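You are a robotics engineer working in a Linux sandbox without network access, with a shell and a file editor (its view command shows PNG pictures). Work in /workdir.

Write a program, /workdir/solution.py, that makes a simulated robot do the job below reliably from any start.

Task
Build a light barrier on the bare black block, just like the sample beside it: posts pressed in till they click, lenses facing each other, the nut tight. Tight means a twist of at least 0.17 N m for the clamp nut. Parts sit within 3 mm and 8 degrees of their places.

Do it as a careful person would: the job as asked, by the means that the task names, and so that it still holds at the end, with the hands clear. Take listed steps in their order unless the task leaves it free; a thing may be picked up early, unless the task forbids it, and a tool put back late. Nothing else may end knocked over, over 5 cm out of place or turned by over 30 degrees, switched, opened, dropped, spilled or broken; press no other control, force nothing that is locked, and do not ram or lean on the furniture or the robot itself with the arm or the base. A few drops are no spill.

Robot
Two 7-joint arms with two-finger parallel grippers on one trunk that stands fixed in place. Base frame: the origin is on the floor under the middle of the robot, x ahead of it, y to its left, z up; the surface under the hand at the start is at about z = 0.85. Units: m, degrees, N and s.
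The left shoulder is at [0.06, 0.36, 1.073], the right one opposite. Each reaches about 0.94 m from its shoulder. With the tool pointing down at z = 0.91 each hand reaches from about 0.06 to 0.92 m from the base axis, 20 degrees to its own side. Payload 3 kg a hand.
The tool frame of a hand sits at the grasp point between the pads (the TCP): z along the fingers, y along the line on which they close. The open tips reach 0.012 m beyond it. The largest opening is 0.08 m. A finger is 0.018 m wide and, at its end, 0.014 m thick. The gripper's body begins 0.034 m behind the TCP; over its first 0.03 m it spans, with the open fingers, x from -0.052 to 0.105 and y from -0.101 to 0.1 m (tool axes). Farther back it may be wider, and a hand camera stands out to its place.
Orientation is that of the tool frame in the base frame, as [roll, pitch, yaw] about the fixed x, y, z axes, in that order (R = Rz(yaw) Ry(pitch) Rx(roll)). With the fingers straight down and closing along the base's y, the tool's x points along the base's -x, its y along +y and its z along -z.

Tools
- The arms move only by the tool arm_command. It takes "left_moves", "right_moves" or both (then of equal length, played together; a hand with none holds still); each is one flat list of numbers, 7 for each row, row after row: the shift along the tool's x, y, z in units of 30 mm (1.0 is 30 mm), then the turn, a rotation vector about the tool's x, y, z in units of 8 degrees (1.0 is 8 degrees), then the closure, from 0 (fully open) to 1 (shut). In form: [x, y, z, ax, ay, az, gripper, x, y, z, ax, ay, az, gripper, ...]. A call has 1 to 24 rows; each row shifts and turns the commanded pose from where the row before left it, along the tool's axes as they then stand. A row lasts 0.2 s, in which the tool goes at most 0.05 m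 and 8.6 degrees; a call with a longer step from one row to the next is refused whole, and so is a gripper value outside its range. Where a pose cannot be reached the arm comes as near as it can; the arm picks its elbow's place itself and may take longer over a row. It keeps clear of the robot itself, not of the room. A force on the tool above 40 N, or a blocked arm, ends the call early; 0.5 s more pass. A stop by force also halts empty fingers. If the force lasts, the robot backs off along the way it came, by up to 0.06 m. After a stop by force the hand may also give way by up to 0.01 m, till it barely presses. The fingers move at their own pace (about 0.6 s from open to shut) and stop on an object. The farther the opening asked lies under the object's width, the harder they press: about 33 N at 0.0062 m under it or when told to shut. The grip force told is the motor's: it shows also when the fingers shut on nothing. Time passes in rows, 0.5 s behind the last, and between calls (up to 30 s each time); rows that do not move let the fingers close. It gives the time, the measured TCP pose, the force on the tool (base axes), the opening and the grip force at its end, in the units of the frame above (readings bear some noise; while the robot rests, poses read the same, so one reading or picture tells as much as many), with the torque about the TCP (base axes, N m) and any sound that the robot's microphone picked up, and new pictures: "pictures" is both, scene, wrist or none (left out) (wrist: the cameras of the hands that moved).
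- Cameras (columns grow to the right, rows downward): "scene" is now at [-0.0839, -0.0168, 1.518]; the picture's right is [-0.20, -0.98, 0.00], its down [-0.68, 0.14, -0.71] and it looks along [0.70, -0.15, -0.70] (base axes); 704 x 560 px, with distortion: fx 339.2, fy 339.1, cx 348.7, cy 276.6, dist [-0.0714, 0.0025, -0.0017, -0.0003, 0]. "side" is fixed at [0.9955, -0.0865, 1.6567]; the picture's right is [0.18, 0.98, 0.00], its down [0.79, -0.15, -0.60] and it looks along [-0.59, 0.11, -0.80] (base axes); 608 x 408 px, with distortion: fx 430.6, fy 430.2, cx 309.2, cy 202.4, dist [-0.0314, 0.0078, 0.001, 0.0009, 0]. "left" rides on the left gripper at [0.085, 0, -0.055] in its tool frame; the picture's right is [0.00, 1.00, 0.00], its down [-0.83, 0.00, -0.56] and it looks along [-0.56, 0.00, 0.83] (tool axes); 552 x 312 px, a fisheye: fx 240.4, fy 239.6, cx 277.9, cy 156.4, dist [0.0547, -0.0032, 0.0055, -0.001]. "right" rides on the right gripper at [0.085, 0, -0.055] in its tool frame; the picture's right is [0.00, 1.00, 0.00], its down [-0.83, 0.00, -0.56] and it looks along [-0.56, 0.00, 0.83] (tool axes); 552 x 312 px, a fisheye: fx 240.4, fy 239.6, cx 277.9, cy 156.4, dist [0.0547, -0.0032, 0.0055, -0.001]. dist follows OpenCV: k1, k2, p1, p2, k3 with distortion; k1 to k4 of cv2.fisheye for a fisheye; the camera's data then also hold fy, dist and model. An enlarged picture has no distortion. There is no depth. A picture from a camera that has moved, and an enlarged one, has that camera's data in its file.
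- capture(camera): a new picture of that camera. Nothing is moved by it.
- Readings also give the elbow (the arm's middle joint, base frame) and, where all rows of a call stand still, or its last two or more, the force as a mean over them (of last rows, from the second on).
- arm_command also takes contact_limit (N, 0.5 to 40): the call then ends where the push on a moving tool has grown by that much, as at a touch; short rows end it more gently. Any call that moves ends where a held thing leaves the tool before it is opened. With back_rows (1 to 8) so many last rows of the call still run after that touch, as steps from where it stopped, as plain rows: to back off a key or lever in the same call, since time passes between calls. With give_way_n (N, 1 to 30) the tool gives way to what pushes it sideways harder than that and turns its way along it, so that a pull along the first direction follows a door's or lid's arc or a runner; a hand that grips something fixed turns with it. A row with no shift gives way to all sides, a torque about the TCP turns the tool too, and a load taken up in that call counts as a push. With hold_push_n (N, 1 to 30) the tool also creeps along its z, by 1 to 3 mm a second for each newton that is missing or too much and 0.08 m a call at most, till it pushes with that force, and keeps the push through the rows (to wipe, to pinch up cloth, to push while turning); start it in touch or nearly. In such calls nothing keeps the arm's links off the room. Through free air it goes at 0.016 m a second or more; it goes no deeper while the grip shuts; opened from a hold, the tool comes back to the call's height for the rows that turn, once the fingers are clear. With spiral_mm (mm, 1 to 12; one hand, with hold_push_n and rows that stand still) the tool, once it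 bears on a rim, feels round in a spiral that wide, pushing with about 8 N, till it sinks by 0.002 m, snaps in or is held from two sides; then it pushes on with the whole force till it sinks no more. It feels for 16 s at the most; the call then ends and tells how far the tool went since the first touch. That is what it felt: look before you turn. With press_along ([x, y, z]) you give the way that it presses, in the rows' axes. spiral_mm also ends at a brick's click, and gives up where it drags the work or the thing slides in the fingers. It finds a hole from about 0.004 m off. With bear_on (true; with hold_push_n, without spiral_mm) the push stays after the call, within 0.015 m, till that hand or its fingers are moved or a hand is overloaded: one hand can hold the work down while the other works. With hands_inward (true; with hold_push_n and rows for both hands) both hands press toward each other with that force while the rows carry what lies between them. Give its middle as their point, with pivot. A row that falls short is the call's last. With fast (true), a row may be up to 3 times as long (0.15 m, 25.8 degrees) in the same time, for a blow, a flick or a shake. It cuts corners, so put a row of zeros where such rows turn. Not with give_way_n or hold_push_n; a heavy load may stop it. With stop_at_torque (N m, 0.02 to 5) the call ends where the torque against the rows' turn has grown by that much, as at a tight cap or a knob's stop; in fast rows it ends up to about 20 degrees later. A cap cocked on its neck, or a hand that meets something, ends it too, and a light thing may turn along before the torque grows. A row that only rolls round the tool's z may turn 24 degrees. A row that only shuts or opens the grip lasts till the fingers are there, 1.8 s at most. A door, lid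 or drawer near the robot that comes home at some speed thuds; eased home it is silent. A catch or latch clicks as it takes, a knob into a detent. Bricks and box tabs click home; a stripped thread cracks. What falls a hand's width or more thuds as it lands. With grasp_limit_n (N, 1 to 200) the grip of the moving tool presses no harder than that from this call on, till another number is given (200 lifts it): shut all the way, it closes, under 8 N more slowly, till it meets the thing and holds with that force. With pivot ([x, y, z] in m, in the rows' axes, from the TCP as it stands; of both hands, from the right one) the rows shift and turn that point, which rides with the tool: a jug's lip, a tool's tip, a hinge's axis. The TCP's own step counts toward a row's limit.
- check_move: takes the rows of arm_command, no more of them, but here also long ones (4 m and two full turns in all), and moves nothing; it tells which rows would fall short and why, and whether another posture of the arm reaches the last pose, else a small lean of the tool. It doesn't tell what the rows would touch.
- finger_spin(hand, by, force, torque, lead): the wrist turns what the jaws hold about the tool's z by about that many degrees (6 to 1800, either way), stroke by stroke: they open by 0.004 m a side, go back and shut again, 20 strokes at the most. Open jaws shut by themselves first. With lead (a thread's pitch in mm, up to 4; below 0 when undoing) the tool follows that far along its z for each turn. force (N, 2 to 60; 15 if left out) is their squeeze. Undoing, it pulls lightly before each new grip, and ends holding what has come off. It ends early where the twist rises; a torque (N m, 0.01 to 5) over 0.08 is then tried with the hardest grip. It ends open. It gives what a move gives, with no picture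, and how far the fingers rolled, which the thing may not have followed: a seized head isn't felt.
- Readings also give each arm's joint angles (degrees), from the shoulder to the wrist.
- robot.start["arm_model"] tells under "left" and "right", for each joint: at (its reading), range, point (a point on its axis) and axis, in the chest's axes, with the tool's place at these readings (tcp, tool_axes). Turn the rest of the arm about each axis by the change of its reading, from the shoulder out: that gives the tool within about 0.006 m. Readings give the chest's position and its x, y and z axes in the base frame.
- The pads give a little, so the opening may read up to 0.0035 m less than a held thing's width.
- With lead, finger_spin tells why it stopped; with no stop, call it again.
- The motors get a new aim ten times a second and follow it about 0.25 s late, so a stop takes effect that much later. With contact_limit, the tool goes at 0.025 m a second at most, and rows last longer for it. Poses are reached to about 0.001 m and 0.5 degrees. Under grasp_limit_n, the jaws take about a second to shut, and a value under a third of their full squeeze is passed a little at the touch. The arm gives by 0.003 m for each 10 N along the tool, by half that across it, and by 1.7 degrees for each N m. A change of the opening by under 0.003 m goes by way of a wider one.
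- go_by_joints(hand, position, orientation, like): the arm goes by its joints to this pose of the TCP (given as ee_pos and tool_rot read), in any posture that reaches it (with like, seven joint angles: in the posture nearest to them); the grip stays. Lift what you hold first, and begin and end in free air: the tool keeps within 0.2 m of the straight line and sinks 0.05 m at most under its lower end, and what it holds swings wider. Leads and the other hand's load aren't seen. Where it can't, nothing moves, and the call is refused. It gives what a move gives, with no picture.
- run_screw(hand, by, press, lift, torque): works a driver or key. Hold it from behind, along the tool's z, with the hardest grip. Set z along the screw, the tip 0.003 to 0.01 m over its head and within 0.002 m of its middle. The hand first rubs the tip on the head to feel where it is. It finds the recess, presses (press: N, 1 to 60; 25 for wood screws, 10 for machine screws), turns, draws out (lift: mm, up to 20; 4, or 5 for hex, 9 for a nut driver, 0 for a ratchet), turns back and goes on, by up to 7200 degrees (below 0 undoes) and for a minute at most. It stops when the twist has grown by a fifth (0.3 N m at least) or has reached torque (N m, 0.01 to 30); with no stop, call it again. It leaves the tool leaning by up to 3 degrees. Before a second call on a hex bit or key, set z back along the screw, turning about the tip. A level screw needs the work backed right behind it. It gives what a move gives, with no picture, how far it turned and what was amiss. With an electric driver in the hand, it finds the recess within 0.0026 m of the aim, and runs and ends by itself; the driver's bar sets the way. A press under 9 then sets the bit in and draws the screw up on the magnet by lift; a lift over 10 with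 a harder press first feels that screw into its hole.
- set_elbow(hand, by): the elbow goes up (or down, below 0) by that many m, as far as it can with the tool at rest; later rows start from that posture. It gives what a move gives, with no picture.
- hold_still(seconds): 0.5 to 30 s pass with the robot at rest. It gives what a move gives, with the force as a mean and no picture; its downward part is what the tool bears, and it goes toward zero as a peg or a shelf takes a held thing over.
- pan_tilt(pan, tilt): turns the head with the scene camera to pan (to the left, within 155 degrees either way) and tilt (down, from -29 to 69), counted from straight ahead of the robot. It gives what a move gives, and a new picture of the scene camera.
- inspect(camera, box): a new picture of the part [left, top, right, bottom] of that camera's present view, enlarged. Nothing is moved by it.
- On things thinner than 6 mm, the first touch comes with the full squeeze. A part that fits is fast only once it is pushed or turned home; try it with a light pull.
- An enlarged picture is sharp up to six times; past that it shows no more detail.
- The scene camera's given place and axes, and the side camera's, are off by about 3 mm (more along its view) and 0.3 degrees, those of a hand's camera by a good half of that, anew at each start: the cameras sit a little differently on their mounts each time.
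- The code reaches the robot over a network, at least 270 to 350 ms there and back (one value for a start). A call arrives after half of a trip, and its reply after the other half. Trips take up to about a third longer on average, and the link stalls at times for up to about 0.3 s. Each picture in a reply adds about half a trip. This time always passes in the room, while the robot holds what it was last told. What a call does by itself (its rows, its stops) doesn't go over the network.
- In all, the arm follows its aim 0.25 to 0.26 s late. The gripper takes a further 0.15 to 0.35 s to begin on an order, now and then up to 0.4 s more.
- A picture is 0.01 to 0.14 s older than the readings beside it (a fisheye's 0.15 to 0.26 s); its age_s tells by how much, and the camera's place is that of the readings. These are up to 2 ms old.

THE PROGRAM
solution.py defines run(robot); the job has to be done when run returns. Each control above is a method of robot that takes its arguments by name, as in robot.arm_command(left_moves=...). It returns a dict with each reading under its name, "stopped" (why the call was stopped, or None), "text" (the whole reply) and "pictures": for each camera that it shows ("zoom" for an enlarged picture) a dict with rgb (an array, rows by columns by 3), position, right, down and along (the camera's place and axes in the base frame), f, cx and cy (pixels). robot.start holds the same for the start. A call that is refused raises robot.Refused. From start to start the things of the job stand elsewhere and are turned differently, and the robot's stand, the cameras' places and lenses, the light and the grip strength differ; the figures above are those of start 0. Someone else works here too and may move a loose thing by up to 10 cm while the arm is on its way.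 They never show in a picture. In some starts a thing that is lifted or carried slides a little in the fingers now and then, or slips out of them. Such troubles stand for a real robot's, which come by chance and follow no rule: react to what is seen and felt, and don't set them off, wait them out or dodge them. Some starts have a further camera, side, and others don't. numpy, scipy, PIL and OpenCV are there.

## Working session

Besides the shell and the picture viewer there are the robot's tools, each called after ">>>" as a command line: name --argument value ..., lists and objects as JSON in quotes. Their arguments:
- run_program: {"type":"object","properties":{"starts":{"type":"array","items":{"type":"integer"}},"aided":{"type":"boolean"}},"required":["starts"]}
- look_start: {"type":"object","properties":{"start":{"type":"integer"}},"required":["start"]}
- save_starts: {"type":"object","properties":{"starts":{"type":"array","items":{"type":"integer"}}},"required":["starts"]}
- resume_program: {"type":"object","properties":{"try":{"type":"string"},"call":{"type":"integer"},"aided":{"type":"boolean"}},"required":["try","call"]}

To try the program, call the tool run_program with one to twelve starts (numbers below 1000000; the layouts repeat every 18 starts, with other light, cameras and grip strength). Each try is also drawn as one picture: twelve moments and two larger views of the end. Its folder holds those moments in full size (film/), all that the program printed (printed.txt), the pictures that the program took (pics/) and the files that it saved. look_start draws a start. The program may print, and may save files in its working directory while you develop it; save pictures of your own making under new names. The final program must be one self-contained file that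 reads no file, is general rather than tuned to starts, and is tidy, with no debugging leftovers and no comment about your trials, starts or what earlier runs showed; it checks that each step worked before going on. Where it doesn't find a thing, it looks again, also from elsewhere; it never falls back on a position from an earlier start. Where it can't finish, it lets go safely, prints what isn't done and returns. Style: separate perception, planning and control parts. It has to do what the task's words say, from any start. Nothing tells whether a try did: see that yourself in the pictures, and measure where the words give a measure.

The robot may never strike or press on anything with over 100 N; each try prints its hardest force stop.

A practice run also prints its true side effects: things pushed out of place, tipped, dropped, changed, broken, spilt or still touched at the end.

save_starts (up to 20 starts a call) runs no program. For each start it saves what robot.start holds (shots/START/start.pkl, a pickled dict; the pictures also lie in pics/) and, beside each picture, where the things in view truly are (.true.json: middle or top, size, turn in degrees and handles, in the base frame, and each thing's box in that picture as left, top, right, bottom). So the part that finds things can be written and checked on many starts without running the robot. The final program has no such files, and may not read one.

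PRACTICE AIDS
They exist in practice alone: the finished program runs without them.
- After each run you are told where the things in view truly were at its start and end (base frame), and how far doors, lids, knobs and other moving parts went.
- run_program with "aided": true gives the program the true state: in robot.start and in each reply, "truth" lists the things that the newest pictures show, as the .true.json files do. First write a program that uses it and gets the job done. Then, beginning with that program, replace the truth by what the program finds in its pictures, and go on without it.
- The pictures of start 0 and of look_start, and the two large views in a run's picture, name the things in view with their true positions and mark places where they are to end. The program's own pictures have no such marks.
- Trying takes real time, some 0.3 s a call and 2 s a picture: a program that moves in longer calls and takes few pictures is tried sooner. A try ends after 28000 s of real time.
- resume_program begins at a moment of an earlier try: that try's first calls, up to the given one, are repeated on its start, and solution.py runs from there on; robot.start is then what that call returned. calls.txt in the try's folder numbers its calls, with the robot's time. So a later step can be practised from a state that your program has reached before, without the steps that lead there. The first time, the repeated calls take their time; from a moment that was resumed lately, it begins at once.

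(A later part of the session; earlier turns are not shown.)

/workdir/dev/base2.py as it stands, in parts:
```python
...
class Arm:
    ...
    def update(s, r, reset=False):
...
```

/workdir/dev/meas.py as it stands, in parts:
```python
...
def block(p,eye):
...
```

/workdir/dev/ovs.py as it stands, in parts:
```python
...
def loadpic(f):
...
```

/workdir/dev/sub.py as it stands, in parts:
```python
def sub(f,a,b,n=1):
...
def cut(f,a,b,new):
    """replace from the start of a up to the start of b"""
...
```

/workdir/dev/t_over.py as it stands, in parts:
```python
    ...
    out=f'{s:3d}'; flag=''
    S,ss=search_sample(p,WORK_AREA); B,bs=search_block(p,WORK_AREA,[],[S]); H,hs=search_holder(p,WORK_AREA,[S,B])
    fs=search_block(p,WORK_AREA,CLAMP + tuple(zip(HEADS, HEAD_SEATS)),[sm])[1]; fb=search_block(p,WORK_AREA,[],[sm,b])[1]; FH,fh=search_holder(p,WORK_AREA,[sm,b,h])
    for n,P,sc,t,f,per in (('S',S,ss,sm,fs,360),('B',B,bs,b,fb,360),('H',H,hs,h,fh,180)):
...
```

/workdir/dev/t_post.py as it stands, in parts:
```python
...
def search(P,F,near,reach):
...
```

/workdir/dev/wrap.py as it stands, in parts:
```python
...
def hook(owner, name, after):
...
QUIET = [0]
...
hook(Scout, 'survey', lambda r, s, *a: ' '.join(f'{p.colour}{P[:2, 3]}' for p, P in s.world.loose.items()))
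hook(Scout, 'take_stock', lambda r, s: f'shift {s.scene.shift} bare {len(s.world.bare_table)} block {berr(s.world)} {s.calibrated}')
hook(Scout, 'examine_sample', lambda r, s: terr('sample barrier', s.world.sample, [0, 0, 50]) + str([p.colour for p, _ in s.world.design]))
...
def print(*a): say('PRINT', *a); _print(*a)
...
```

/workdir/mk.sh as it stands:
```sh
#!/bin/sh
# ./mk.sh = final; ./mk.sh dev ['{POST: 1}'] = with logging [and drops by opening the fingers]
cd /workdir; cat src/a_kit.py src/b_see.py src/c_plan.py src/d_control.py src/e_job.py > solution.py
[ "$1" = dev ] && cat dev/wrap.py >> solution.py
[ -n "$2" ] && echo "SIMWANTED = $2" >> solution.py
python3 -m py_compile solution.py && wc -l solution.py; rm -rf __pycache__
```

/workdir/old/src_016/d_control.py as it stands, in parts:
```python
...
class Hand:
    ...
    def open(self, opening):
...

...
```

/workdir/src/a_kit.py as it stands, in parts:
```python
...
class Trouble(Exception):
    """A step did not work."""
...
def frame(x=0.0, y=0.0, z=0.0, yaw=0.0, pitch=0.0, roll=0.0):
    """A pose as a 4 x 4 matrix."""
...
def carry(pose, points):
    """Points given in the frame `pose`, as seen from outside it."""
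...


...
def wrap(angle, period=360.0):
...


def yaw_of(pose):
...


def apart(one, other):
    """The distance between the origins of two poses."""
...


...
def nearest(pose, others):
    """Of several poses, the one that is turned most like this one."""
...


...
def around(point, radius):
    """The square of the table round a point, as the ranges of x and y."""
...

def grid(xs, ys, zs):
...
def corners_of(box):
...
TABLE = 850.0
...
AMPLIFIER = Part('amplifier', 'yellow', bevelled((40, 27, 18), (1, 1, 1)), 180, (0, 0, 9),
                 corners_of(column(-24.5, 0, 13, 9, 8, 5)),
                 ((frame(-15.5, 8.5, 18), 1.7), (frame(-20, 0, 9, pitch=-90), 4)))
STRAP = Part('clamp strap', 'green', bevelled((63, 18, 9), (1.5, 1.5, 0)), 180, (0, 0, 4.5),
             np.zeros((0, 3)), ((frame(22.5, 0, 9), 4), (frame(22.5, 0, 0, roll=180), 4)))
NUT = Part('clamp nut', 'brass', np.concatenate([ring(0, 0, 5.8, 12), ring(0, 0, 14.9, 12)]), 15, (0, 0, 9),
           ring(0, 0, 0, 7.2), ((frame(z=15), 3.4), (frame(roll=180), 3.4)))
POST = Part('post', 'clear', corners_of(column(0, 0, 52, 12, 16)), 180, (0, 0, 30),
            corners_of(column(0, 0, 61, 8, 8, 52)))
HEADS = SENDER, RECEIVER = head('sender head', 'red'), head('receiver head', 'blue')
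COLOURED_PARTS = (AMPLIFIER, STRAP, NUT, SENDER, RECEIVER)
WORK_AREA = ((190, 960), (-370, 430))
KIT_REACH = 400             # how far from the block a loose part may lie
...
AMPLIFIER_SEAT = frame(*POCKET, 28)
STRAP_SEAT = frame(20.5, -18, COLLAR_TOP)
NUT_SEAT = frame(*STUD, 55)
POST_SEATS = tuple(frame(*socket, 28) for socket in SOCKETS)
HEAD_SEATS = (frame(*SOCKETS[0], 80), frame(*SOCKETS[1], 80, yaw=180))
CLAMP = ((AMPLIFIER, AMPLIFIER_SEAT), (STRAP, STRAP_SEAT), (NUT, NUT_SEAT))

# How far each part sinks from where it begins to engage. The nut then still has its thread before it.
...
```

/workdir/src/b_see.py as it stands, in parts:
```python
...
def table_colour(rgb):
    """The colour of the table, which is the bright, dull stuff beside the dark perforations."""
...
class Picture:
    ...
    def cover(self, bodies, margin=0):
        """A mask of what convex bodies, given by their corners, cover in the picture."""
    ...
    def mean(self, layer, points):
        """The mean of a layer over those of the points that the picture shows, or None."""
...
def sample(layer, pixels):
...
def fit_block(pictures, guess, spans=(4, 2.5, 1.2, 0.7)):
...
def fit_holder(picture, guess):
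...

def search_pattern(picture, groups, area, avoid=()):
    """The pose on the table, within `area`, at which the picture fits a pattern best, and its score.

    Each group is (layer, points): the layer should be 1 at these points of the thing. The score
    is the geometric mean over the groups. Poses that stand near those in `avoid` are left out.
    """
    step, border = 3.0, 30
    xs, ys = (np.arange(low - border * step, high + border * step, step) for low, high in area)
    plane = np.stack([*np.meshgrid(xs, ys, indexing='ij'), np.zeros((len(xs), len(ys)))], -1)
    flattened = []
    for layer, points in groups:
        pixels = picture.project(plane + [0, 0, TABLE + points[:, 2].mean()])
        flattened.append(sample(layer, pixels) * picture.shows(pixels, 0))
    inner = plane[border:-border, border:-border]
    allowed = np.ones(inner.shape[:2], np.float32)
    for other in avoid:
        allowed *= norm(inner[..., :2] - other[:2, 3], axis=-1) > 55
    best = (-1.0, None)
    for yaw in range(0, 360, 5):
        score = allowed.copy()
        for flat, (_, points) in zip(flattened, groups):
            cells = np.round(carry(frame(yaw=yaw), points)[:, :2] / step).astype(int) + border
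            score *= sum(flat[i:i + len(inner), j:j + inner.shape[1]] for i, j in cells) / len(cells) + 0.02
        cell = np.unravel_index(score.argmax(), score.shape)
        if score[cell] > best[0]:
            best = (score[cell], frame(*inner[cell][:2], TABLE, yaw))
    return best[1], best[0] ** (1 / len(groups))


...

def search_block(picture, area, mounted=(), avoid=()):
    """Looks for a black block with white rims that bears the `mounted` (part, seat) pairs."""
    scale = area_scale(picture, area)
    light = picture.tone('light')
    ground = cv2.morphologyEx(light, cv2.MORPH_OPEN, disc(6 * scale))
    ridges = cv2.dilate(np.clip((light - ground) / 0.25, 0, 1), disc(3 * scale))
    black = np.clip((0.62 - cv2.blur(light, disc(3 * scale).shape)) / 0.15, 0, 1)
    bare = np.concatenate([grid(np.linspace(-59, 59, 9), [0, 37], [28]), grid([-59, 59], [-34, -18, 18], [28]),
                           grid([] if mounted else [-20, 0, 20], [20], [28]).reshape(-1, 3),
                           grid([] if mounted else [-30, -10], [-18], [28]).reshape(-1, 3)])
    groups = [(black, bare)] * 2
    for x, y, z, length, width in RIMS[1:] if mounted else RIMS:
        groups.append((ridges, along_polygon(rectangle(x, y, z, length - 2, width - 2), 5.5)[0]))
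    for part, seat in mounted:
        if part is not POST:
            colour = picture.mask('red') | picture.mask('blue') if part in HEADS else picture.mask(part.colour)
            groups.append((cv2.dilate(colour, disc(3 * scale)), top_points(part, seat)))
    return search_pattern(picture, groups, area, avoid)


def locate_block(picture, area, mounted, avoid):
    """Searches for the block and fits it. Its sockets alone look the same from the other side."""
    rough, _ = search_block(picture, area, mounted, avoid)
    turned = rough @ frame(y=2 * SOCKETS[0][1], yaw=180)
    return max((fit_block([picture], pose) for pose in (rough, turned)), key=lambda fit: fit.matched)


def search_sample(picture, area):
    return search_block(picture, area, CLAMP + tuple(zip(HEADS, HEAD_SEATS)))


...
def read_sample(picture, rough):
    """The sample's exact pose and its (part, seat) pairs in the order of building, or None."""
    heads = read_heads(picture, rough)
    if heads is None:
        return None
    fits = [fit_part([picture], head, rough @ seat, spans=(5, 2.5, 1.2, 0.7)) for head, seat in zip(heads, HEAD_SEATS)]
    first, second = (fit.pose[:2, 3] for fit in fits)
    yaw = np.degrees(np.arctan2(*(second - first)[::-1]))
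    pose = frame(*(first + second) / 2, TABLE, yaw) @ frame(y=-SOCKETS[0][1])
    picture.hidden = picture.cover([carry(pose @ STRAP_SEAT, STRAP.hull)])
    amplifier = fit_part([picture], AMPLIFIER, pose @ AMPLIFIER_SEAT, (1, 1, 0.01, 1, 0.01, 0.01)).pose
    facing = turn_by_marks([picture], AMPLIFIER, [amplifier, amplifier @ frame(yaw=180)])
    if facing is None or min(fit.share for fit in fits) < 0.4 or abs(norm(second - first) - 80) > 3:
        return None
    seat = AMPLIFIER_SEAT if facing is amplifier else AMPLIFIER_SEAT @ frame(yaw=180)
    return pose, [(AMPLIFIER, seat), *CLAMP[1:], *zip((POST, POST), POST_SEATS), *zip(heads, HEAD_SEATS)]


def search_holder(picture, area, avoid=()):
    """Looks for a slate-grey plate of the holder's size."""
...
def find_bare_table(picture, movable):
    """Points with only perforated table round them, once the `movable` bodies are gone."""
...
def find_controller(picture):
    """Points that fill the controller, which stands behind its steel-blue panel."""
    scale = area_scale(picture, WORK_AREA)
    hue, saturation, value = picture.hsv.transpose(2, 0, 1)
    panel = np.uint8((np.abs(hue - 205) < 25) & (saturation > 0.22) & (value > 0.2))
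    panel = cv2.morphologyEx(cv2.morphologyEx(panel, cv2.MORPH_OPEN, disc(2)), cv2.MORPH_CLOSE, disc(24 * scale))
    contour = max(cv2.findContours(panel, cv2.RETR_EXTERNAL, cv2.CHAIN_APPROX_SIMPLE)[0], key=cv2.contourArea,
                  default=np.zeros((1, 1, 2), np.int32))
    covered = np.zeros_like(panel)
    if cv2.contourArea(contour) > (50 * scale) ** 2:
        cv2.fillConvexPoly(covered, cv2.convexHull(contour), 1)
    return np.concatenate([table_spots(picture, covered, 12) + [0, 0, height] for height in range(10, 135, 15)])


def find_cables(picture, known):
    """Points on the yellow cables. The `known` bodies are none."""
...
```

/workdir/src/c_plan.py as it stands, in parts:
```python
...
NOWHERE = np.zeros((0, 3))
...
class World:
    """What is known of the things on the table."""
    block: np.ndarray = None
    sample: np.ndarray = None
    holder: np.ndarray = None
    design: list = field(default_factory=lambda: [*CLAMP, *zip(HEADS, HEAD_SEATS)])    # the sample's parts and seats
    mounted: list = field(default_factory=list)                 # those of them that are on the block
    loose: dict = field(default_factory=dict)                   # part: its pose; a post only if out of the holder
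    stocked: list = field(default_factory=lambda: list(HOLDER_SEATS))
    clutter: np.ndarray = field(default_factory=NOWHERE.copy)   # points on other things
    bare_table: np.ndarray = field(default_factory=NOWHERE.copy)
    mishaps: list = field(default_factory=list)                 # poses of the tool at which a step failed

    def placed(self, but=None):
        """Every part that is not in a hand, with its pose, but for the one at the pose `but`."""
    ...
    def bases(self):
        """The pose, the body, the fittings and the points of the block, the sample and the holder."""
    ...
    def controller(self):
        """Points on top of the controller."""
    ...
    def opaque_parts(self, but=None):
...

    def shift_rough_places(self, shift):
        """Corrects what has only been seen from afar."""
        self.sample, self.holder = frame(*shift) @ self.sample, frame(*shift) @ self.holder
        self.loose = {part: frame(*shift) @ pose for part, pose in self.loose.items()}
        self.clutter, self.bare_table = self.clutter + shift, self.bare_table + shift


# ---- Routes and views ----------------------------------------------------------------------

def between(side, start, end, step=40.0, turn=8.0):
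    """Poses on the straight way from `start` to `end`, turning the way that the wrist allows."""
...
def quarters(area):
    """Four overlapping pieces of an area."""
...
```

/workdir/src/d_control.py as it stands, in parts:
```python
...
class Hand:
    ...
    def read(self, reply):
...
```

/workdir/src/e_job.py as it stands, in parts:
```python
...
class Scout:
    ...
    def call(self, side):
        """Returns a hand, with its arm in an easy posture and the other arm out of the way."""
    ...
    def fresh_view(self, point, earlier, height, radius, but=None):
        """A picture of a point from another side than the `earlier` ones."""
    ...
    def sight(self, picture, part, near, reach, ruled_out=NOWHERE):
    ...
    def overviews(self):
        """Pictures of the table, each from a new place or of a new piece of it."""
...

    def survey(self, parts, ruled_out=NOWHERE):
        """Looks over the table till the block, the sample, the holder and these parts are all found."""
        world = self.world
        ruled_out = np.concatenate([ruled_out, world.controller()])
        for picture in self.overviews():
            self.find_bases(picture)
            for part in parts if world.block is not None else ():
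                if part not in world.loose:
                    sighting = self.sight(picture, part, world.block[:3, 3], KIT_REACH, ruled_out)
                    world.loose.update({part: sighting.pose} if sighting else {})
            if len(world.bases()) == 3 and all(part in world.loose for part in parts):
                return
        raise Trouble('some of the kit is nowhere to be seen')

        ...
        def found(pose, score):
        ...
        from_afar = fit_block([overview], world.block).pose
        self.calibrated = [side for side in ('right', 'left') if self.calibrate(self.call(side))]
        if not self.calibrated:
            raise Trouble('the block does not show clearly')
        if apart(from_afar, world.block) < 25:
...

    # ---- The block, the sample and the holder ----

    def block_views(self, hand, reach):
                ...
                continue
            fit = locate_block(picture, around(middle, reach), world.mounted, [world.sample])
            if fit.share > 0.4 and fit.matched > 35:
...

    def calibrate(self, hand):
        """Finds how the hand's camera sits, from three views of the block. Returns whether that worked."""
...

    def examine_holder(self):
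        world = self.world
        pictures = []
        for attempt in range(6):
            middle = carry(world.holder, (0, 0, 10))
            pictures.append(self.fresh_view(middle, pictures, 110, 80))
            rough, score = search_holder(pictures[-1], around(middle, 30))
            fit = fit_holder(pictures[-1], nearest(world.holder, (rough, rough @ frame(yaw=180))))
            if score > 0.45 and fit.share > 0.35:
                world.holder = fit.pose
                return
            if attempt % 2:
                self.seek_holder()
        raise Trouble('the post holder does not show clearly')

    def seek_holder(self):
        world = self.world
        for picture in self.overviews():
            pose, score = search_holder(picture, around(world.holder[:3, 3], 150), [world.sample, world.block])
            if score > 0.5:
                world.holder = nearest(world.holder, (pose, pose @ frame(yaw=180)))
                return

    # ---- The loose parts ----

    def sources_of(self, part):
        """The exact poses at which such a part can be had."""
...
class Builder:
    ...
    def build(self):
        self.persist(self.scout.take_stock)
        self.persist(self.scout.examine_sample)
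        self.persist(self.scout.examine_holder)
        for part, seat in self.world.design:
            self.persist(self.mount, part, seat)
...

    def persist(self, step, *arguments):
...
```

View /workdir/pics/a.png

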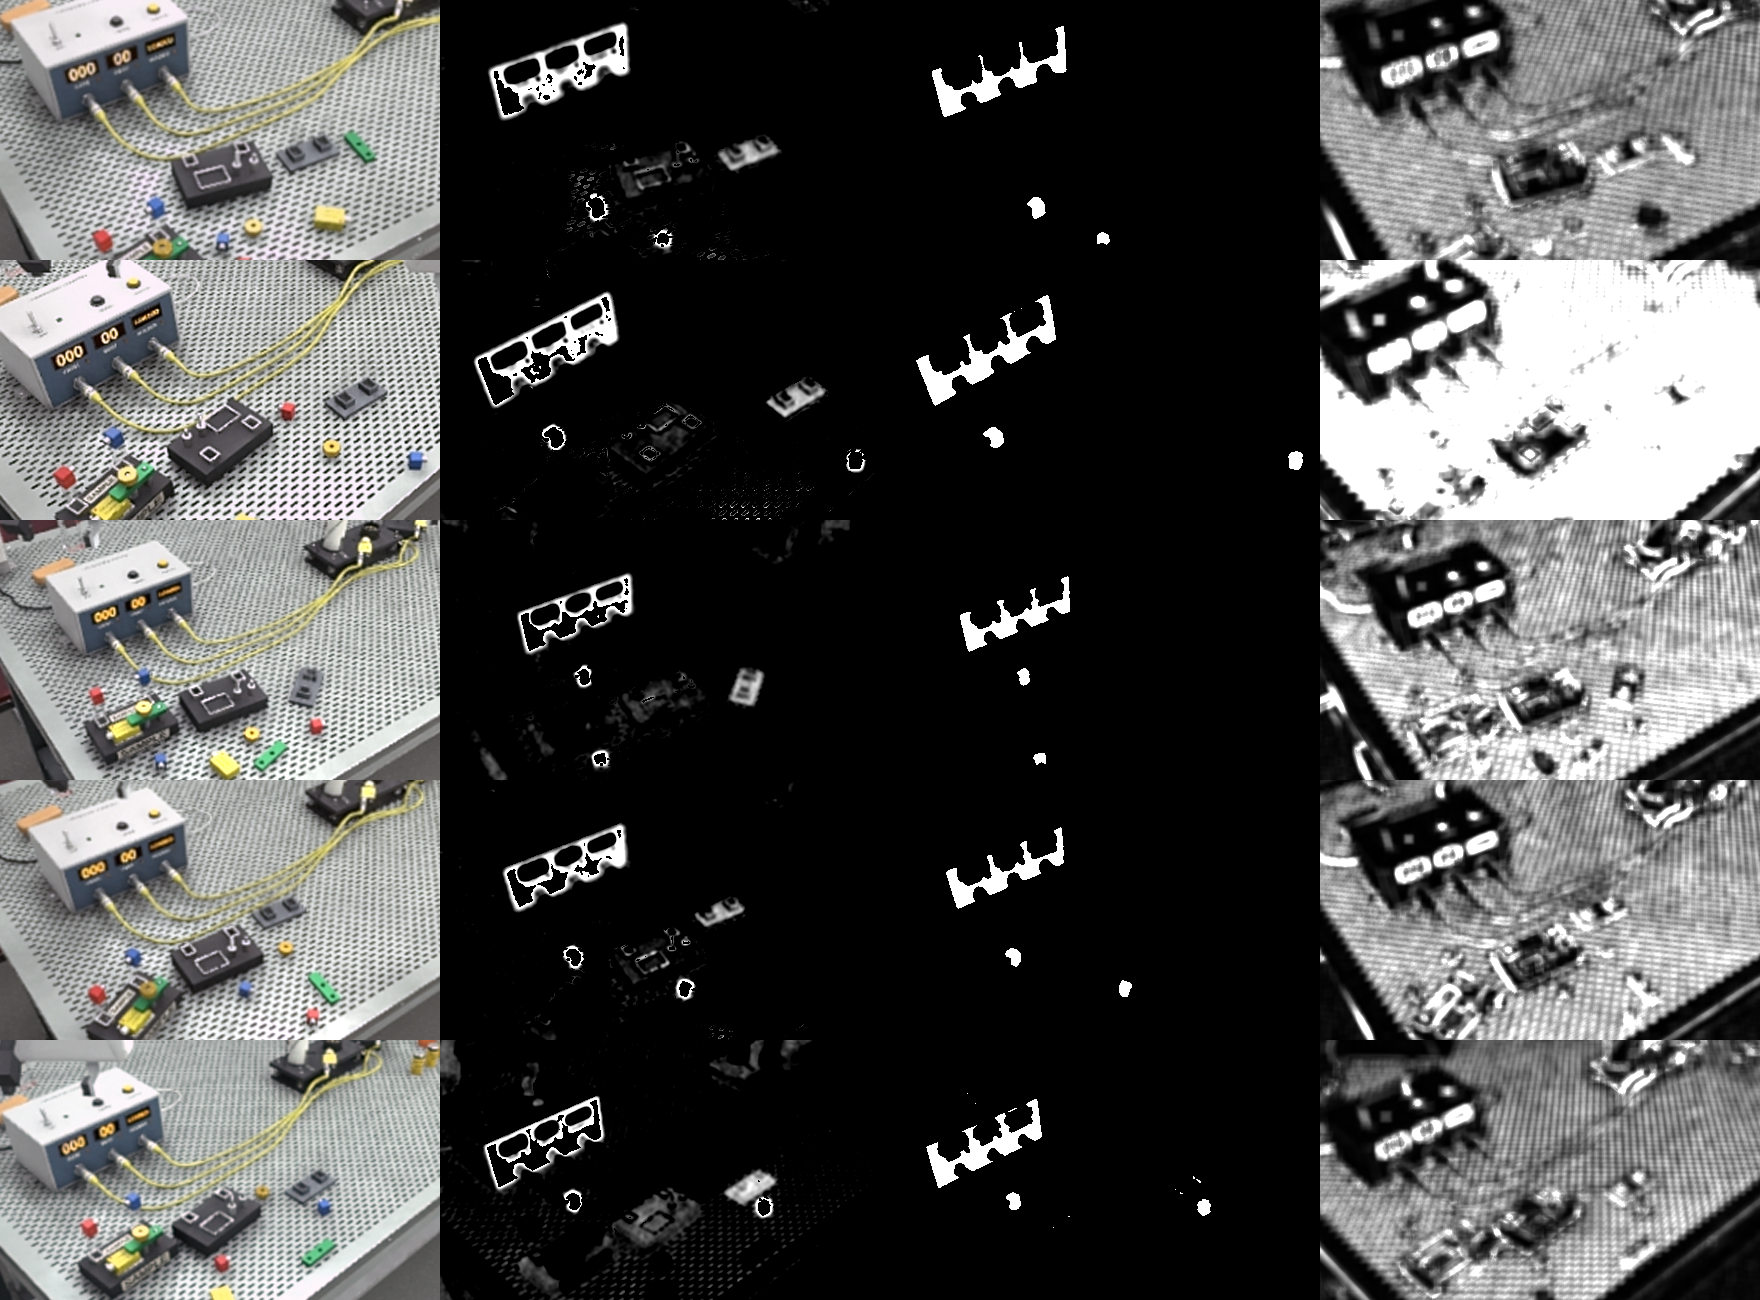

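```bash
cd /workdir/dev; PYTHONPATH=.:$PYTHONPATH python3 - <<'E'
from sub import *
sub('b_see.py', """def search_pattern(picture, groups, area, avoid=()):""", """def search_pattern(picture, groups, area, avoid):""")
sub('b_see.py', """is the geometric mean over the groups. Poses that stand near those in `avoid` are left out.""",
 """is the geometric mean over the groups. Poses near the points in `avoid` are left out.""")
sub('b_see.py', """    for other in avoid:
        allowed *= norm(inner[..., :2] - other[:2, 3], axis=-1) > 55""", """    for point in avoid:
        allowed *= norm(inner[..., :2] - point[:2], axis=-1) > 55""")
sub('b_see.py', "def search_block(picture, area, mounted=(), avoid=()):", "def search_block(picture, area, avoid=(), mounted=()):")
sub('b_see.py', "def locate_block(picture, area, mounted, avoid):", "def locate_block(picture, area, avoid, mounted):")
sub('b_see.py', "search_block(picture, area, mounted, avoid)", "search_block(picture, area, avoid, mounted)")
sub('b_see.py', """def search_sample(picture, area):
    return search_block(picture, area, CLAMP + tuple(zip(HEADS, HEAD_SEATS)))""", """def search_sample(picture, area, avoid=()):
    return search_block(picture, area, avoid, DESIGN)""")
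sub('b_see.py', "return pose, [(AMPLIFIER, seat), *CLAMP[1:], *zip((POST, POST), POST_SEATS), *zip(heads, HEAD_SEATS)]",
 "return pose, [(AMPLIFIER, seat), *DESIGN[1:-2], *zip(heads, HEAD_SEATS)]")
sub('a_kit.py', "CLAMP = ((AMPLIFIER, AMPLIFIER_SEAT), (STRAP, STRAP_SEAT), (NUT, NUT_SEAT))\n",
 """
# The parts and their seats in the order of building. The sample tells which way round the amplifier and the heads go.
DESIGN = ((AMPLIFIER, AMPLIFIER_SEAT), (STRAP, STRAP_SEAT), (NUT, NUT_SEAT),
          *zip((POST, POST), POST_SEATS), *zip(HEADS, HEAD_SEATS))
""")
sub('b_see.py', """    panel = np.uint8((np.abs(hue - 205) < 25) & (saturation > 0.22) & (value > 0.2))
""", """    panel = np.uint8((np.abs(hue - 205) < 25) & (saturation > 0.22) & (value > 0.2))
    panel *= picture.cover([grid(*WORK_AREA, (TABLE, TABLE + 130))], 40 * scale)
""")
sub('c_plan.py', """    design: list = field(default_factory=lambda: [*CLAMP, *zip(HEADS, HEAD_SEATS)])    # the sample's parts and seats
""", """    design: tuple = DESIGN                                      # the sample's parts and their seats
""")
sub('b_see.py', "return pose, [(AMPLIFIER, seat), *DESIGN[1:-2], *zip(heads, HEAD_SEATS)]", "return pose, ((AMPLIFIER, seat), *DESIGN[1:-2], *zip(heads, HEAD_SEATS))")
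cut('c_plan.py', """
    def shift_rough_places""", """

# ---- Routes and views""", "")
cut('e_job.py', "    def survey(self", "    # ---- The block, the sample and the holder", '''    def find_base(self, name, search, taken):
        """The pose at which the overviews show a base best, away from the controller and the `taken` poses."""
        avoid = [*self.world.controller(), *(pose[:3, 3] for pose in taken)]
        finds = []
        for picture in self.overviews():
            finds.append(search(picture, WORK_AREA, avoid))
            pose, score = max(finds, key=lambda find: find[1])
            if score > 0.5 and len(finds) > len(quarters(WORK_AREA)):
                return pose
        raise Trouble(f'the {name} is nowhere to be seen')

    def survey(self, parts, ruled_out=NOWHERE):
        """Looks over the table till these coloured parts are all found."""
        world = self.world
        ruled_out = np.concatenate([ruled_out, world.controller()])
        for picture in self.overviews():
            for part in parts:
                if part not in world.loose:
                    sighting = self.sight(picture, part, world.block[:3, 3], KIT_REACH, ruled_out)
                    world.loose.update({part: sighting.pose} if sighting else {})
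            missing = [part.name for part in parts if part not in world.loose]
            if not missing:
                return
        raise Trouble(f'the {missing[0]} is nowhere to be seen')

    def get_bearings(self):
        """Finds the controller, the sample and the block, and calibrates the cameras on the block."""
        world = self.world
        overview = next(self.overviews())
        world.clutter = find_controller(overview)
        world.sample = self.find_base('sample', search_sample, [])
        false_leads = []
        for _ in range(3):
            world.block = self.find_base('block', search_block, [world.sample, *false_leads])
            from_afar = fit_block([overview], world.block).pose
            self.calibrated = [side for side in ('right', 'left') if self.calibrate(self.call(side))]
            if self.calibrated:
                if apart(from_afar, world.block) < 25:
                    self.scene.shift += (world.block - from_afar)[:3, 3]
                return
            false_leads.append(from_afar)
        raise Trouble('the block does not show clearly')

    def take_stock(self):
        """Finds the rest of the kit, the cables and the bare table."""
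        world = self.world
        world.holder = self.find_base('post holder', search_holder, [world.sample, world.block])
        self.survey(COLOURED_PARTS)
        overview = next(self.overviews())
        known = world.opaque_parts() + [carry(pose, corners_of(body)) for pose, body, *_ in world.bases()]
        world.clutter = np.concatenate([find_controller(overview), find_cables(overview, known)])
        world.bare_table = find_bare_table(overview, [carry(pose, part.hull) for part, pose in world.loose.items()])

''')
sub('e_job.py', "locate_block(picture, around(middle, reach), world.mounted, [world.sample])", "locate_block(picture, around(middle, reach), [world.sample[:3, 3]], world.mounted)")
cut('e_job.py', "    def examine_holder(self):", "    # ---- The loose parts", '''    def examine_holder(self):
        """Measures the holder. If it is not where it should be, it is searched for."""
        world = self.world
        expected, false_leads = world.holder, []
        while not self.measure_holder(expected):
            if len(false_leads) == 3:
                world.holder = expected
                raise Trouble('the post holder does not show clearly')
            world.holder = self.find_base('post holder', search_holder, [world.sample, world.block, *false_leads])
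            false_leads.append(world.holder)

    def measure_holder(self, expected):
        """Looks at the holder from up to three sides. Returns whether it has shown clearly."""
        world = self.world
        middle, pictures = carry(world.holder, (0, 0, 10)), []
        with contextlib.suppress(NoView):
            for _ in range(3):
                pictures.append(self.fresh_view(middle, pictures, 110, 80))
                rough, score = search_holder(pictures[-1], around(middle, 30))
                fit = fit_holder(pictures[-1], nearest(expected, (rough, rough @ frame(yaw=180))))
                if score > 0.45 and fit.share > 0.35:
                    world.holder = fit.pose
                    return True
        return False

''')
sub('e_job.py', """        self.persist(self.scout.take_stock)
        self.persist(self.scout.examine_sample)
        self.persist(self.scout.examine_holder)
""", """        scout = self.scout
        for step in (scout.get_bearings, scout.examine_sample, scout.take_stock, scout.examine_holder):
            self.persist(step)
""")
sub('/workdir/dev/wrap.py', """hook(Scout, 'take_stock', lambda r, s: f'shift""", """hook(Scout, 'find_base', lambda r, s, name, *a: f'{name} {r[:2, 3]} {yaw_of(r):.0f}')
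for n in ('search_block', 'search_holder'): hook(G, n, lambda r, *a, **k: not QUIET[0] and f'{r[0][:2, 3]} {yaw_of(r[0]):.0f} {r[1]:.2f}')
hook(Scout, 'take_stock', lambda r, s: f'shift""")
s=open('t_over.py').read()
s=s.replace("S,ss=search_sample(p,WORK_AREA); B,bs=search_block(p,WORK_AREA,[],[S]); H,hs=search_holder(p,WORK_AREA,[S,B])",
"C=list(World(clutter=find_controller(p)).controller()); o=lambda *P:C+[q[:3,3] for q in P]; S,ss=search_sample(p,WORK_AREA,C); B,bs=search_block(p,WORK_AREA,o(S)); H,hs=search_holder(p,WORK_AREA,o(S,B))")
s=s.replace("fs=search_block(p,WORK_AREA,CLAMP + tuple(zip(HEADS, HEAD_SEATS)),[sm])[1]; fb=search_block(p,WORK_AREA,[],[sm,b])[1]; FH,fh=search_holder(p,WORK_AREA,[sm,b,h])",
"fs=0; fb=0; FH,fh=search_holder(p,WORK_AREA,o(sm,b,h))")
open('t_over.py','w').write(s)
E
grep -n "CLAMP\|shift_rough\|seek_holder" ../src/*.py; (timeout 570 python3 t_over.py starts 100 140 > /tmp/o1.txt 2>&1 &) ; timeout 570 python3 t_over.py starts 140 180 > /tmp/o2.txt 2>&1; sleep 15; cat /tmp/o1.txt /tmp/o2.txt | sed 's/\/0.00//g; s/  */ /g'
```

```text
100 | S 0.64 e 4 a -3 | B 0.51 e 6 a 2 | H 0.76/0.57 e 5 a -6 ctl223 fh@[616. 227.] 
101 | S 0.65 e 1 a -0 | B 0.66 e 1 a 1 | H 0.78/0.57 e 1 a 0 ctl207 fh@[562. 260.] 
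102 | S 0.69 e 8 a -4 | B 0.55 e 7 a 2 | H 0.76/0.56 e 10 a 4 ctl219 fh@[595. 275.] 
103 | S 0.62 e 7 a -2 | B 0.48 e 7 a 1 | H 0.72/0.55 e 9 a -2 ctl191 fh@[ 517. -127.] 
104 | S 0.65 e 8 a -6 | B 0.46 e 7 a 1 | H 0.73/0.57 e 7 a 9 ctl204 fh@[583. 263.] 
105 | S 0.76 e 6 a 2 | B 0.68 e 8 a -2 | H 0.78/0.51 e 6 a 2 ctl204 fh@[463. 194.] 
106 | S 0.66 e 6 a -7 | B 0.57 e 9 a 1 | H 0.74/0.51 e 11 a 2 ctl208 fh@[ 565. -151.] 
107 | S 0.86 e 7 a -4 | B 0.88 e 5 a -1 | H 0.75/0.56 e 2 a -1 ctl224 fh@[712. -85.] 
108 | S 0.71 e 3 a -2 | B 0.62 e 3 a 1 | H 0.77/0.55 e 2 a 0 ctl207 fh@[ 745. -118.] 
109 | S 0.80 e 6 a -3 | B 0.84 e 6 a -4 | H 0.76/0.57 e 10 a -2 ctl225 fh@[616. 302.] 
110 | S 0.64 e 5 a 1 | B 0.55 e 5 a 0 | H 0.76/0.54 e 6 a 5 ctl211 fh@[469. 284.] 
111 | S 0.68 e 8 a -2 | B 0.67 e 4 a 1 | H 0.75/0.52 e 4 a 1 ctl190 fh@[574. 230.] 
112 | S 0.65 e 6 a -7 | B 0.48 e 5 a -2 | H 0.72/0.54 e 4 a 0 ctl211 fh@[613. 128.] 
113 | S 0.78 e 0 a -3 | B 0.85 e 1 a 2 | H 0.79/0.52 e 2 a 1 ctl209 fh@[511. 293.] 
114 | S 0.62 e 6 a -5 | B 0.42 e 5 a -1 | H 0.74/0.59 e 4 a 3 ctl231 fh@[841. -82.] 
115 | S 0.70 e 5 a -3 | B 0.55 e 2 a -1 | H 0.75/0.60 e 4 a 0 ctl228 fh@[670. 251.] 
116 | S 0.61 e 4 a -9 | B 0.45 e 10 a 2 | H 0.71/0.51 e 11 a 5 ctl226 fh@[451. 254.] 
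117 | S 0.81 e 6 a -5 | B 0.85 e 1 a 0 | H 0.76/0.56 e 3 a -2 ctl242 fh@[727. 311.] 
118 | S 0.62 e 15 a -8 | B 0.43 e 11 a 2 | H 0.73/0.60 e 14 a -1 ctl191 fh@[595. 257.] 
119 | S 0.82 e 2 a -0 | B 0.98 e 2 a 1 | H 0.74/0.54 e 2 a 5 ctl204 fh@[532. 275.] 
120 | S 0.65 e 6 a -4 | B 0.55 e 8 a 2 | H 0.76/0.57 e 5 a -1 ctl203 fh@[583. 284.] 
121 | S 0.63 e 9 a -2 | B 0.46 e 8 a 1 | H 0.77/0.54 e 5 a -2 ctl208 fh@[ 511. -121.] 
122 | S 0.60 e 6 a -1 | B 0.41 e 6 a 1 | H 0.70/0.59 e 7 a 9 ctl214 fh@[625. 257.] 
123 | S 0.82 e 3 a 2 | B 0.91 e 2 a -2 | H 0.79/0.49 e 1 a 2 ctl207 
124 | S 0.61 e 5 a -7 | B 0.43 e 5 a 1 | H 0.76/0.51 e 6 a 2 ctl207 fh@[580. 110.] 
125 | S 0.60 e 9 a -4 | B 0.43 e 5 a -1 | H 0.80/0.60 e 9 a -1 ctl231 fh@[700. 248.] 
126 | S 0.66 e 4 a -2 | B 0.60 e 3 a 1 | H 0.72/0.54 e 4 a 0 ctl213 fh@[727. -91.] 
127 | S 0.82 e 3 a -3 | B 0.90 e 2 a 1 | H 0.74/0.58 e 6 a -2 ctl219 fh@[613. 302.] 
128 | S 0.64 e 8 a -4 | B 0.53 e 7 a 0 | H 0.66/0.56 e 6 a 5 ctl202 fh@[481. 293.] 
129 | S 0.69 e 2 a -2 | B 0.58 e 6 a 1 | H 0.71/0.54 e 5 a 1 ctl204 fh@[ 661. -208.] 
130 | S 0.70 e 4 a -7 | B 0.52 e 3 a -2 | H 0.75/0.54 e 6 a 0 ctl214 fh@[640. -58.] 
131 | S 0.69 e 9 a -3 | B 0.64 e 6 a 2 | H 0.80/0.54 e 8 a 1 ctl220 fh@[619. 53.] 
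132 | S 0.63 e 6 a -5 | B 0.43 e 6 a -1 | H 0.73/0.70 e 5 a 3 ctl0 fh@[847. 323.] 
133 | S 0.64 e 5 a -3 | B 0.49 e 6 a -1 | H 0.75/0.58 e 0 a 0 ctl212 fh@[679. 221.] 
134 | S 0.60 e 6 a -9 | B 0.43 e 9 a 2 | H 0.72/0.57 e 8 a -5 ctl215 fh@[460. 239.] 
135 | S 0.67 e 8 a -10 | B 0.55 e 6 a 0 | H 0.74/0.54 e 6 a -2 ctl235 fh@[694. 314.] 
136 | S 0.66 e 6 a -3 | B 0.63 e 7 a 2 | H 0.77/0.56 e 10 a -1 ctl225 fh@[613. 260.] 
137 | S 0.76 e 6 a -5 | B 0.94 e 3 a 1 | H 0.72/0.57 e 4 a 5 ctl190 fh@[532. 272.] 
138 | S 0.68 e 1 a -4 | B 0.55 e 4 a 2 | H 0.76/0.52 e 3 a 4 ctl207 fh@[595. 293.] 
139 | S 0.64 e 4 a -2 | B 0.44 e 4 a 1 | H 0.75/0.54 e 2 a -2 ctl204 fh@[493. 227.] 
140 | S 0.69 e 3 a -1 | B 0.50 e 3 a 1 | H 0.78/0.52 e 2 a -1 ctl218 fh@[607. 248.] 
141 | S 0.72 e 3 a 2 | B 0.62 e 2 a -2 | H 0.79/0.51 e 5 a 2 ctl207 fh@[472. 209.] 
142 | S 0.68 e 3 a -7 | B 0.61 e 5 a 1 | H 0.73/0.49 e 6 a 7 ctl196 
143 | S 0.83 e 10 a -9 | B 0.89 e 9 a -1 | H 0.78/0.58 e 5 a -1 ctl218 fh@[706. -85.] 
144 | S 0.62 e 4 a -2 | B 0.43 e 4 a 1 | H 0.71/0.56 e 2 a 0 ctl199 fh@[730. -91.] 
145 | S 0.71 e 3 a -3 | B 0.52 e 1 a 1 | H 0.75/0.57 e 3 a -2 ctl208 fh@[607. 299.] 
146 | S 0.65 e 4 a -4 | B 0.51 e 2 a 0 | H 0.77/0.54 e 3 a 5 ctl199 fh@[469. 278.] 
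147 | S 0.55 e 4 a -7 | B 0.50 e 6 a 1 | H 0.69/0.55 e 8 a 1 ctl205 fh@[577. 224.] 
148 | S 0.69 e 6 a -7 | B 0.63 e 9 a -2 | H 0.76/0.54 e 13 a 0 ctl221 fh@[613. 143.] 
149 | S 0.70 e 3 a -8 | B 0.66 e 9 a 2 | H 0.77/0.52 e 11 a 1 ctl224 fh@[730. 32.] 
150 | S 0.65 e 2 a -5 | B 0.43 e 3 a -1 | H 0.72/0.63 e 3 a 3 ctl187 fh@[712. 32.] 
151 | S 0.67 e 7 a -8 | B 0.55 e 4 a -1 | H 0.74/0.58 e 7 a 0 ctl228 fh@[679. 215.] 
152 | S 0.65 e 4 a -4 | B 0.59 e 7 a -3 | H 0.76/0.49 e 8 a 5 ctl207 
153 | S 0.61 e 9 a -10 | B 0.46 e 7 a 0 | H 0.75/0.56 e 4 a -2 ctl229 fh@[724. 311.] 
154 | S 0.64 e 6 a 2 | B 0.54 e 4 a 2 | H 0.74/0.60 e 4 a -1 ctl212 fh@[616. 230.] 
155 | S 0.62 e 4 a -5 | B 0.58 e 6 a 1 | H 0.73/0.59 e 6 a 5 ctl207 fh@[571. 269.] 
156 | S 0.80 e 5 a -4 | B 0.86 e 3 a 2 | H 0.77/0.59 e 6 a -1 ctl216 fh@[622. 278.] 
157 | S 0.66 e 3 a -2 | B 0.55 e 4 a 1 | H 0.76/0.55 e 1 a -2 ctl203 fh@[ 517. -127.] 
158 | S 0.68 e 0 a -1 | B 0.61 e 4 a 1 | H 0.75/0.55 e 5 a -1 ctl226 fh@[592. 266.] 
159 | S 0.74 e 6 a 2 | B 0.65 e 8 a 3 | H 0.77/0.48 e 8 a 2 ctl207 
160 | S 0.76 e 6 a -2 | B 0.77 e 6 a 1 | H 0.74/0.52 e 7 a -3 ctl206 fh@[ 550. -166.] 
161 | S 0.67 e 6 a -9 | B 0.59 e 4 a -1 | H 0.76/0.58 e 2 a -1 ctl220 fh@[715. -91.] 
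162 | S 0.84 e 4 a -2 | B 0.81 e 4 a 1 | H 0.77/0.54 e 3 a 0 ctl198 fh@[ 733. -109.] 
163 | S 0.64 e 0 a -3 | B 0.44 e 1 a 1 | H 0.73/0.58 e 1 a -2 ctl204 fh@[565. 314.] 
164 | S 0.64 e 4 a 1 | B 0.50 e 3 a 0 | H 0.76/0.53 e 1 a 5 ctl207 fh@[499. 272.] 
165 | S 0.61 e 9 a -2 | B 0.61 e 12 a 1 | H 0.68/0.55 e 14 a 1 ctl196 fh@[ 676. -205.] 
166 | S 0.73 e 6 a -7 | B 0.60 e 5 a -2 | H 0.76/0.55 e 5 a 0 ctl213 fh@[640. -52.] 
167 | S 0.67 e 7 a -8 | B 0.51 e 5 a 2 | H 0.73/0.54 e 3 a 1 ctl225 fh@[505. 302.] 
168 | S 0.70 e 6 a -5 | B 0.57 e 6 a -1 | H 0.79/0.58 e 8 a 3 ctl230 fh@[703. 26.] 
169 | S 0.70 e 2 a -3 | B 0.50 e 4 a -1 | H 0.75/0.60 e 3 a 0 ctl210 fh@[643. 233.] 
170 | S 0.81 e 6 a 1 | B 0.88 e 5 a -3 | H 0.75/0.49 e 5 a 5 ctl216 
171 | S 0.77 e 6 a -5 | B 0.86 e 9 a 0 | H 0.77/0.55 e 11 a -2 ctl242 fh@[733. 329.] 
172 | S 0.71 e 4 a 2 | B 0.67 e 5 a 2 | H 0.75/0.57 e 5 a -6 ctl214 fh@[607. 233.] 
173 | S 0.68 e 2 a -0 | B 0.70 e 1 a 1 | H 0.76/0.57 e 4 a 5 ctl208 fh@[529. 272.] 
174 | S 0.73 e 7 a -4 | B 0.64 e 4 a -3 | H 0.77/0.53 e 4 a 4 ctl210 fh@[577. 290.] 
175 | S 0.78 e 9 a -2 | B 0.85 e 9 a 1 | H 0.77/0.54 e 9 a -2 ctl189 fh@[ 505. -121.] 
176 | S 0.71 e 6 a -6 | B 0.63 e 7 a 1 | H 0.76/0.51 e 5 a -1 ctl206 fh@[592. 263.] 
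177 | S 0.83 e 4 a 2 | B 0.89 e 2 a -2 | H 0.74/0.50 e 4 a 2 ctl208 fh@[448. 239.] 
178 | S 0.65 e 5 a -7 | B 0.56 e 1 a 1 | H 0.73/0.51 e 3 a -3 ctl208 fh@[577. 107.] 
179 | S 0.63 e 11 a -4 | B 0.50 e 8 a -1 | H 0.71/0.59 e 10 a -1 ctl230 fh@[709. 251.] 
```

```bash
cd /workdir/dev; cat > t_cams.py <<'E'
from off import *
from ovs import *
R={}
for s in sorted(map(int,os.listdir('/workdir/shots'))):
    for c in ('left','right','scene'):
        im=loadpic(f'/workdir/shots/{s}/pics/000_{c}')['rgb']; w=table_colour(im); l=im.mean(2).astype(np.float32)
        g1=np.abs(cv2.Laplacian(cv2.GaussianBlur(l,(0,0),0.6),cv2.CV_32F)); g2=np.abs(cv2.Laplacian(cv2.GaussianBlur(l,(0,0),1.5),cv2.CV_32F))
        ok=l>20
        sharp=np.percentile(g1[ok],99)/np.percentile(g2[ok],99); noise=np.percentile(np.abs(l-cv2.blur(l,(3,3)))[ok],25)
        R[s,c]=(w.mean(),w[0]/w[2],2*w[1]/(w[0]+w[2]),sharp,noise)
for c in (('left','right'),('scene',)):
  print(c)
  for i,n in enumerate(('level','r/b','g','sharp','noise')):
    k=sorted((k for k in R if k[1] in c),key=lambda k:R[k][i])
    f=lambda ks:' '.join(f'{s}{c[0]}:{R[s,c][i]:.2f}' for s,c in ks)
    print(' ',n,f(k[:6]),' | med %.2f | '%R[k[len(k)//2]][i],f(k[-6:]))
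E
python3 t_cams.py
```

```text
('left', 'right')
  level 130r:171.65 109l:174.62 119l:176.92 176l:182.21 139r:182.80 169r:182.87  | med 212.17 |  100r:244.72 147l:248.00 135r:252.58 121l:256.86 112r:262.48 137r:262.64
  r/b 135r:0.90 120r:0.91 157l:0.91 125l:0.91 179l:0.92 173r:0.93  | med 1.01 |  114r:1.15 15l:1.15 12l:1.16 104l:1.18 149l:1.19 103r:1.22
  g 104l:1.06 137r:1.06 103r:1.06 114r:1.06 115r:1.07 15l:1.07  | med 1.10 |  120r:1.11 4r:1.11 102r:1.11 176r:1.11 138r:1.11 148l:1.11
  sharp 125r:2.68 132l:2.75 106r:2.75 167r:2.76 1l:2.79 16l:2.87  | med 3.76 |  6r:5.27 162r:5.27 176r:5.35 112r:5.52 148r:5.71 133r:6.11
  noise 125r:0.37 168r:0.37 4r:0.37 171r:0.37 150r:0.41 9r:0.41  | med 0.56 |  152r:0.74 178l:0.74 162r:0.74 123r:0.78 15r:0.78 141r:0.81
('scene',)
  level 134s:154.67 17s:154.88 140s:155.53 105s:156.64 110s:157.48 114s:158.76  | med 172.41 |  116s:199.63 147s:200.09 119s:200.52 3s:201.03 141s:201.60 177s:223.85
  r/b 9s:0.77 125s:0.84 168s:0.89 167s:0.93 131s:0.93 141s:0.94  | med 1.02 |  165s:1.10 17s:1.10 103s:1.12 128s:1.12 143s:1.16 142s:1.25
  g 142s:1.05 128s:1.06 174s:1.07 12s:1.07 150s:1.07 122s:1.07  | med 1.09 |  109s:1.10 0s:1.10 138s:1.11 141s:1.11 113s:1.11 9s:1.12
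  sharp 114s:3.58 14s:3.59 122s:3.62 134s:3.71 12s:3.71 125s:3.97  | med 5.03 |  105s:6.43 170s:6.53 119s:6.61 141s:6.84 149s:6.96 177s:7.20
  noise 8s:0.30 10s:0.30 12s:0.30 14s:0.30 16s:0.30 104s:0.30  | med 0.33 |  176s:0.37 123s:0.37 159s:0.37 170s:0.37 119s:0.41 177s:0.41
```

```bash
cd /workdir; awk 'length > 120 {print FILENAME": "FNR": "length}' src/*.py; ./mk.sh dev
```

```text
2467 solution.py
```

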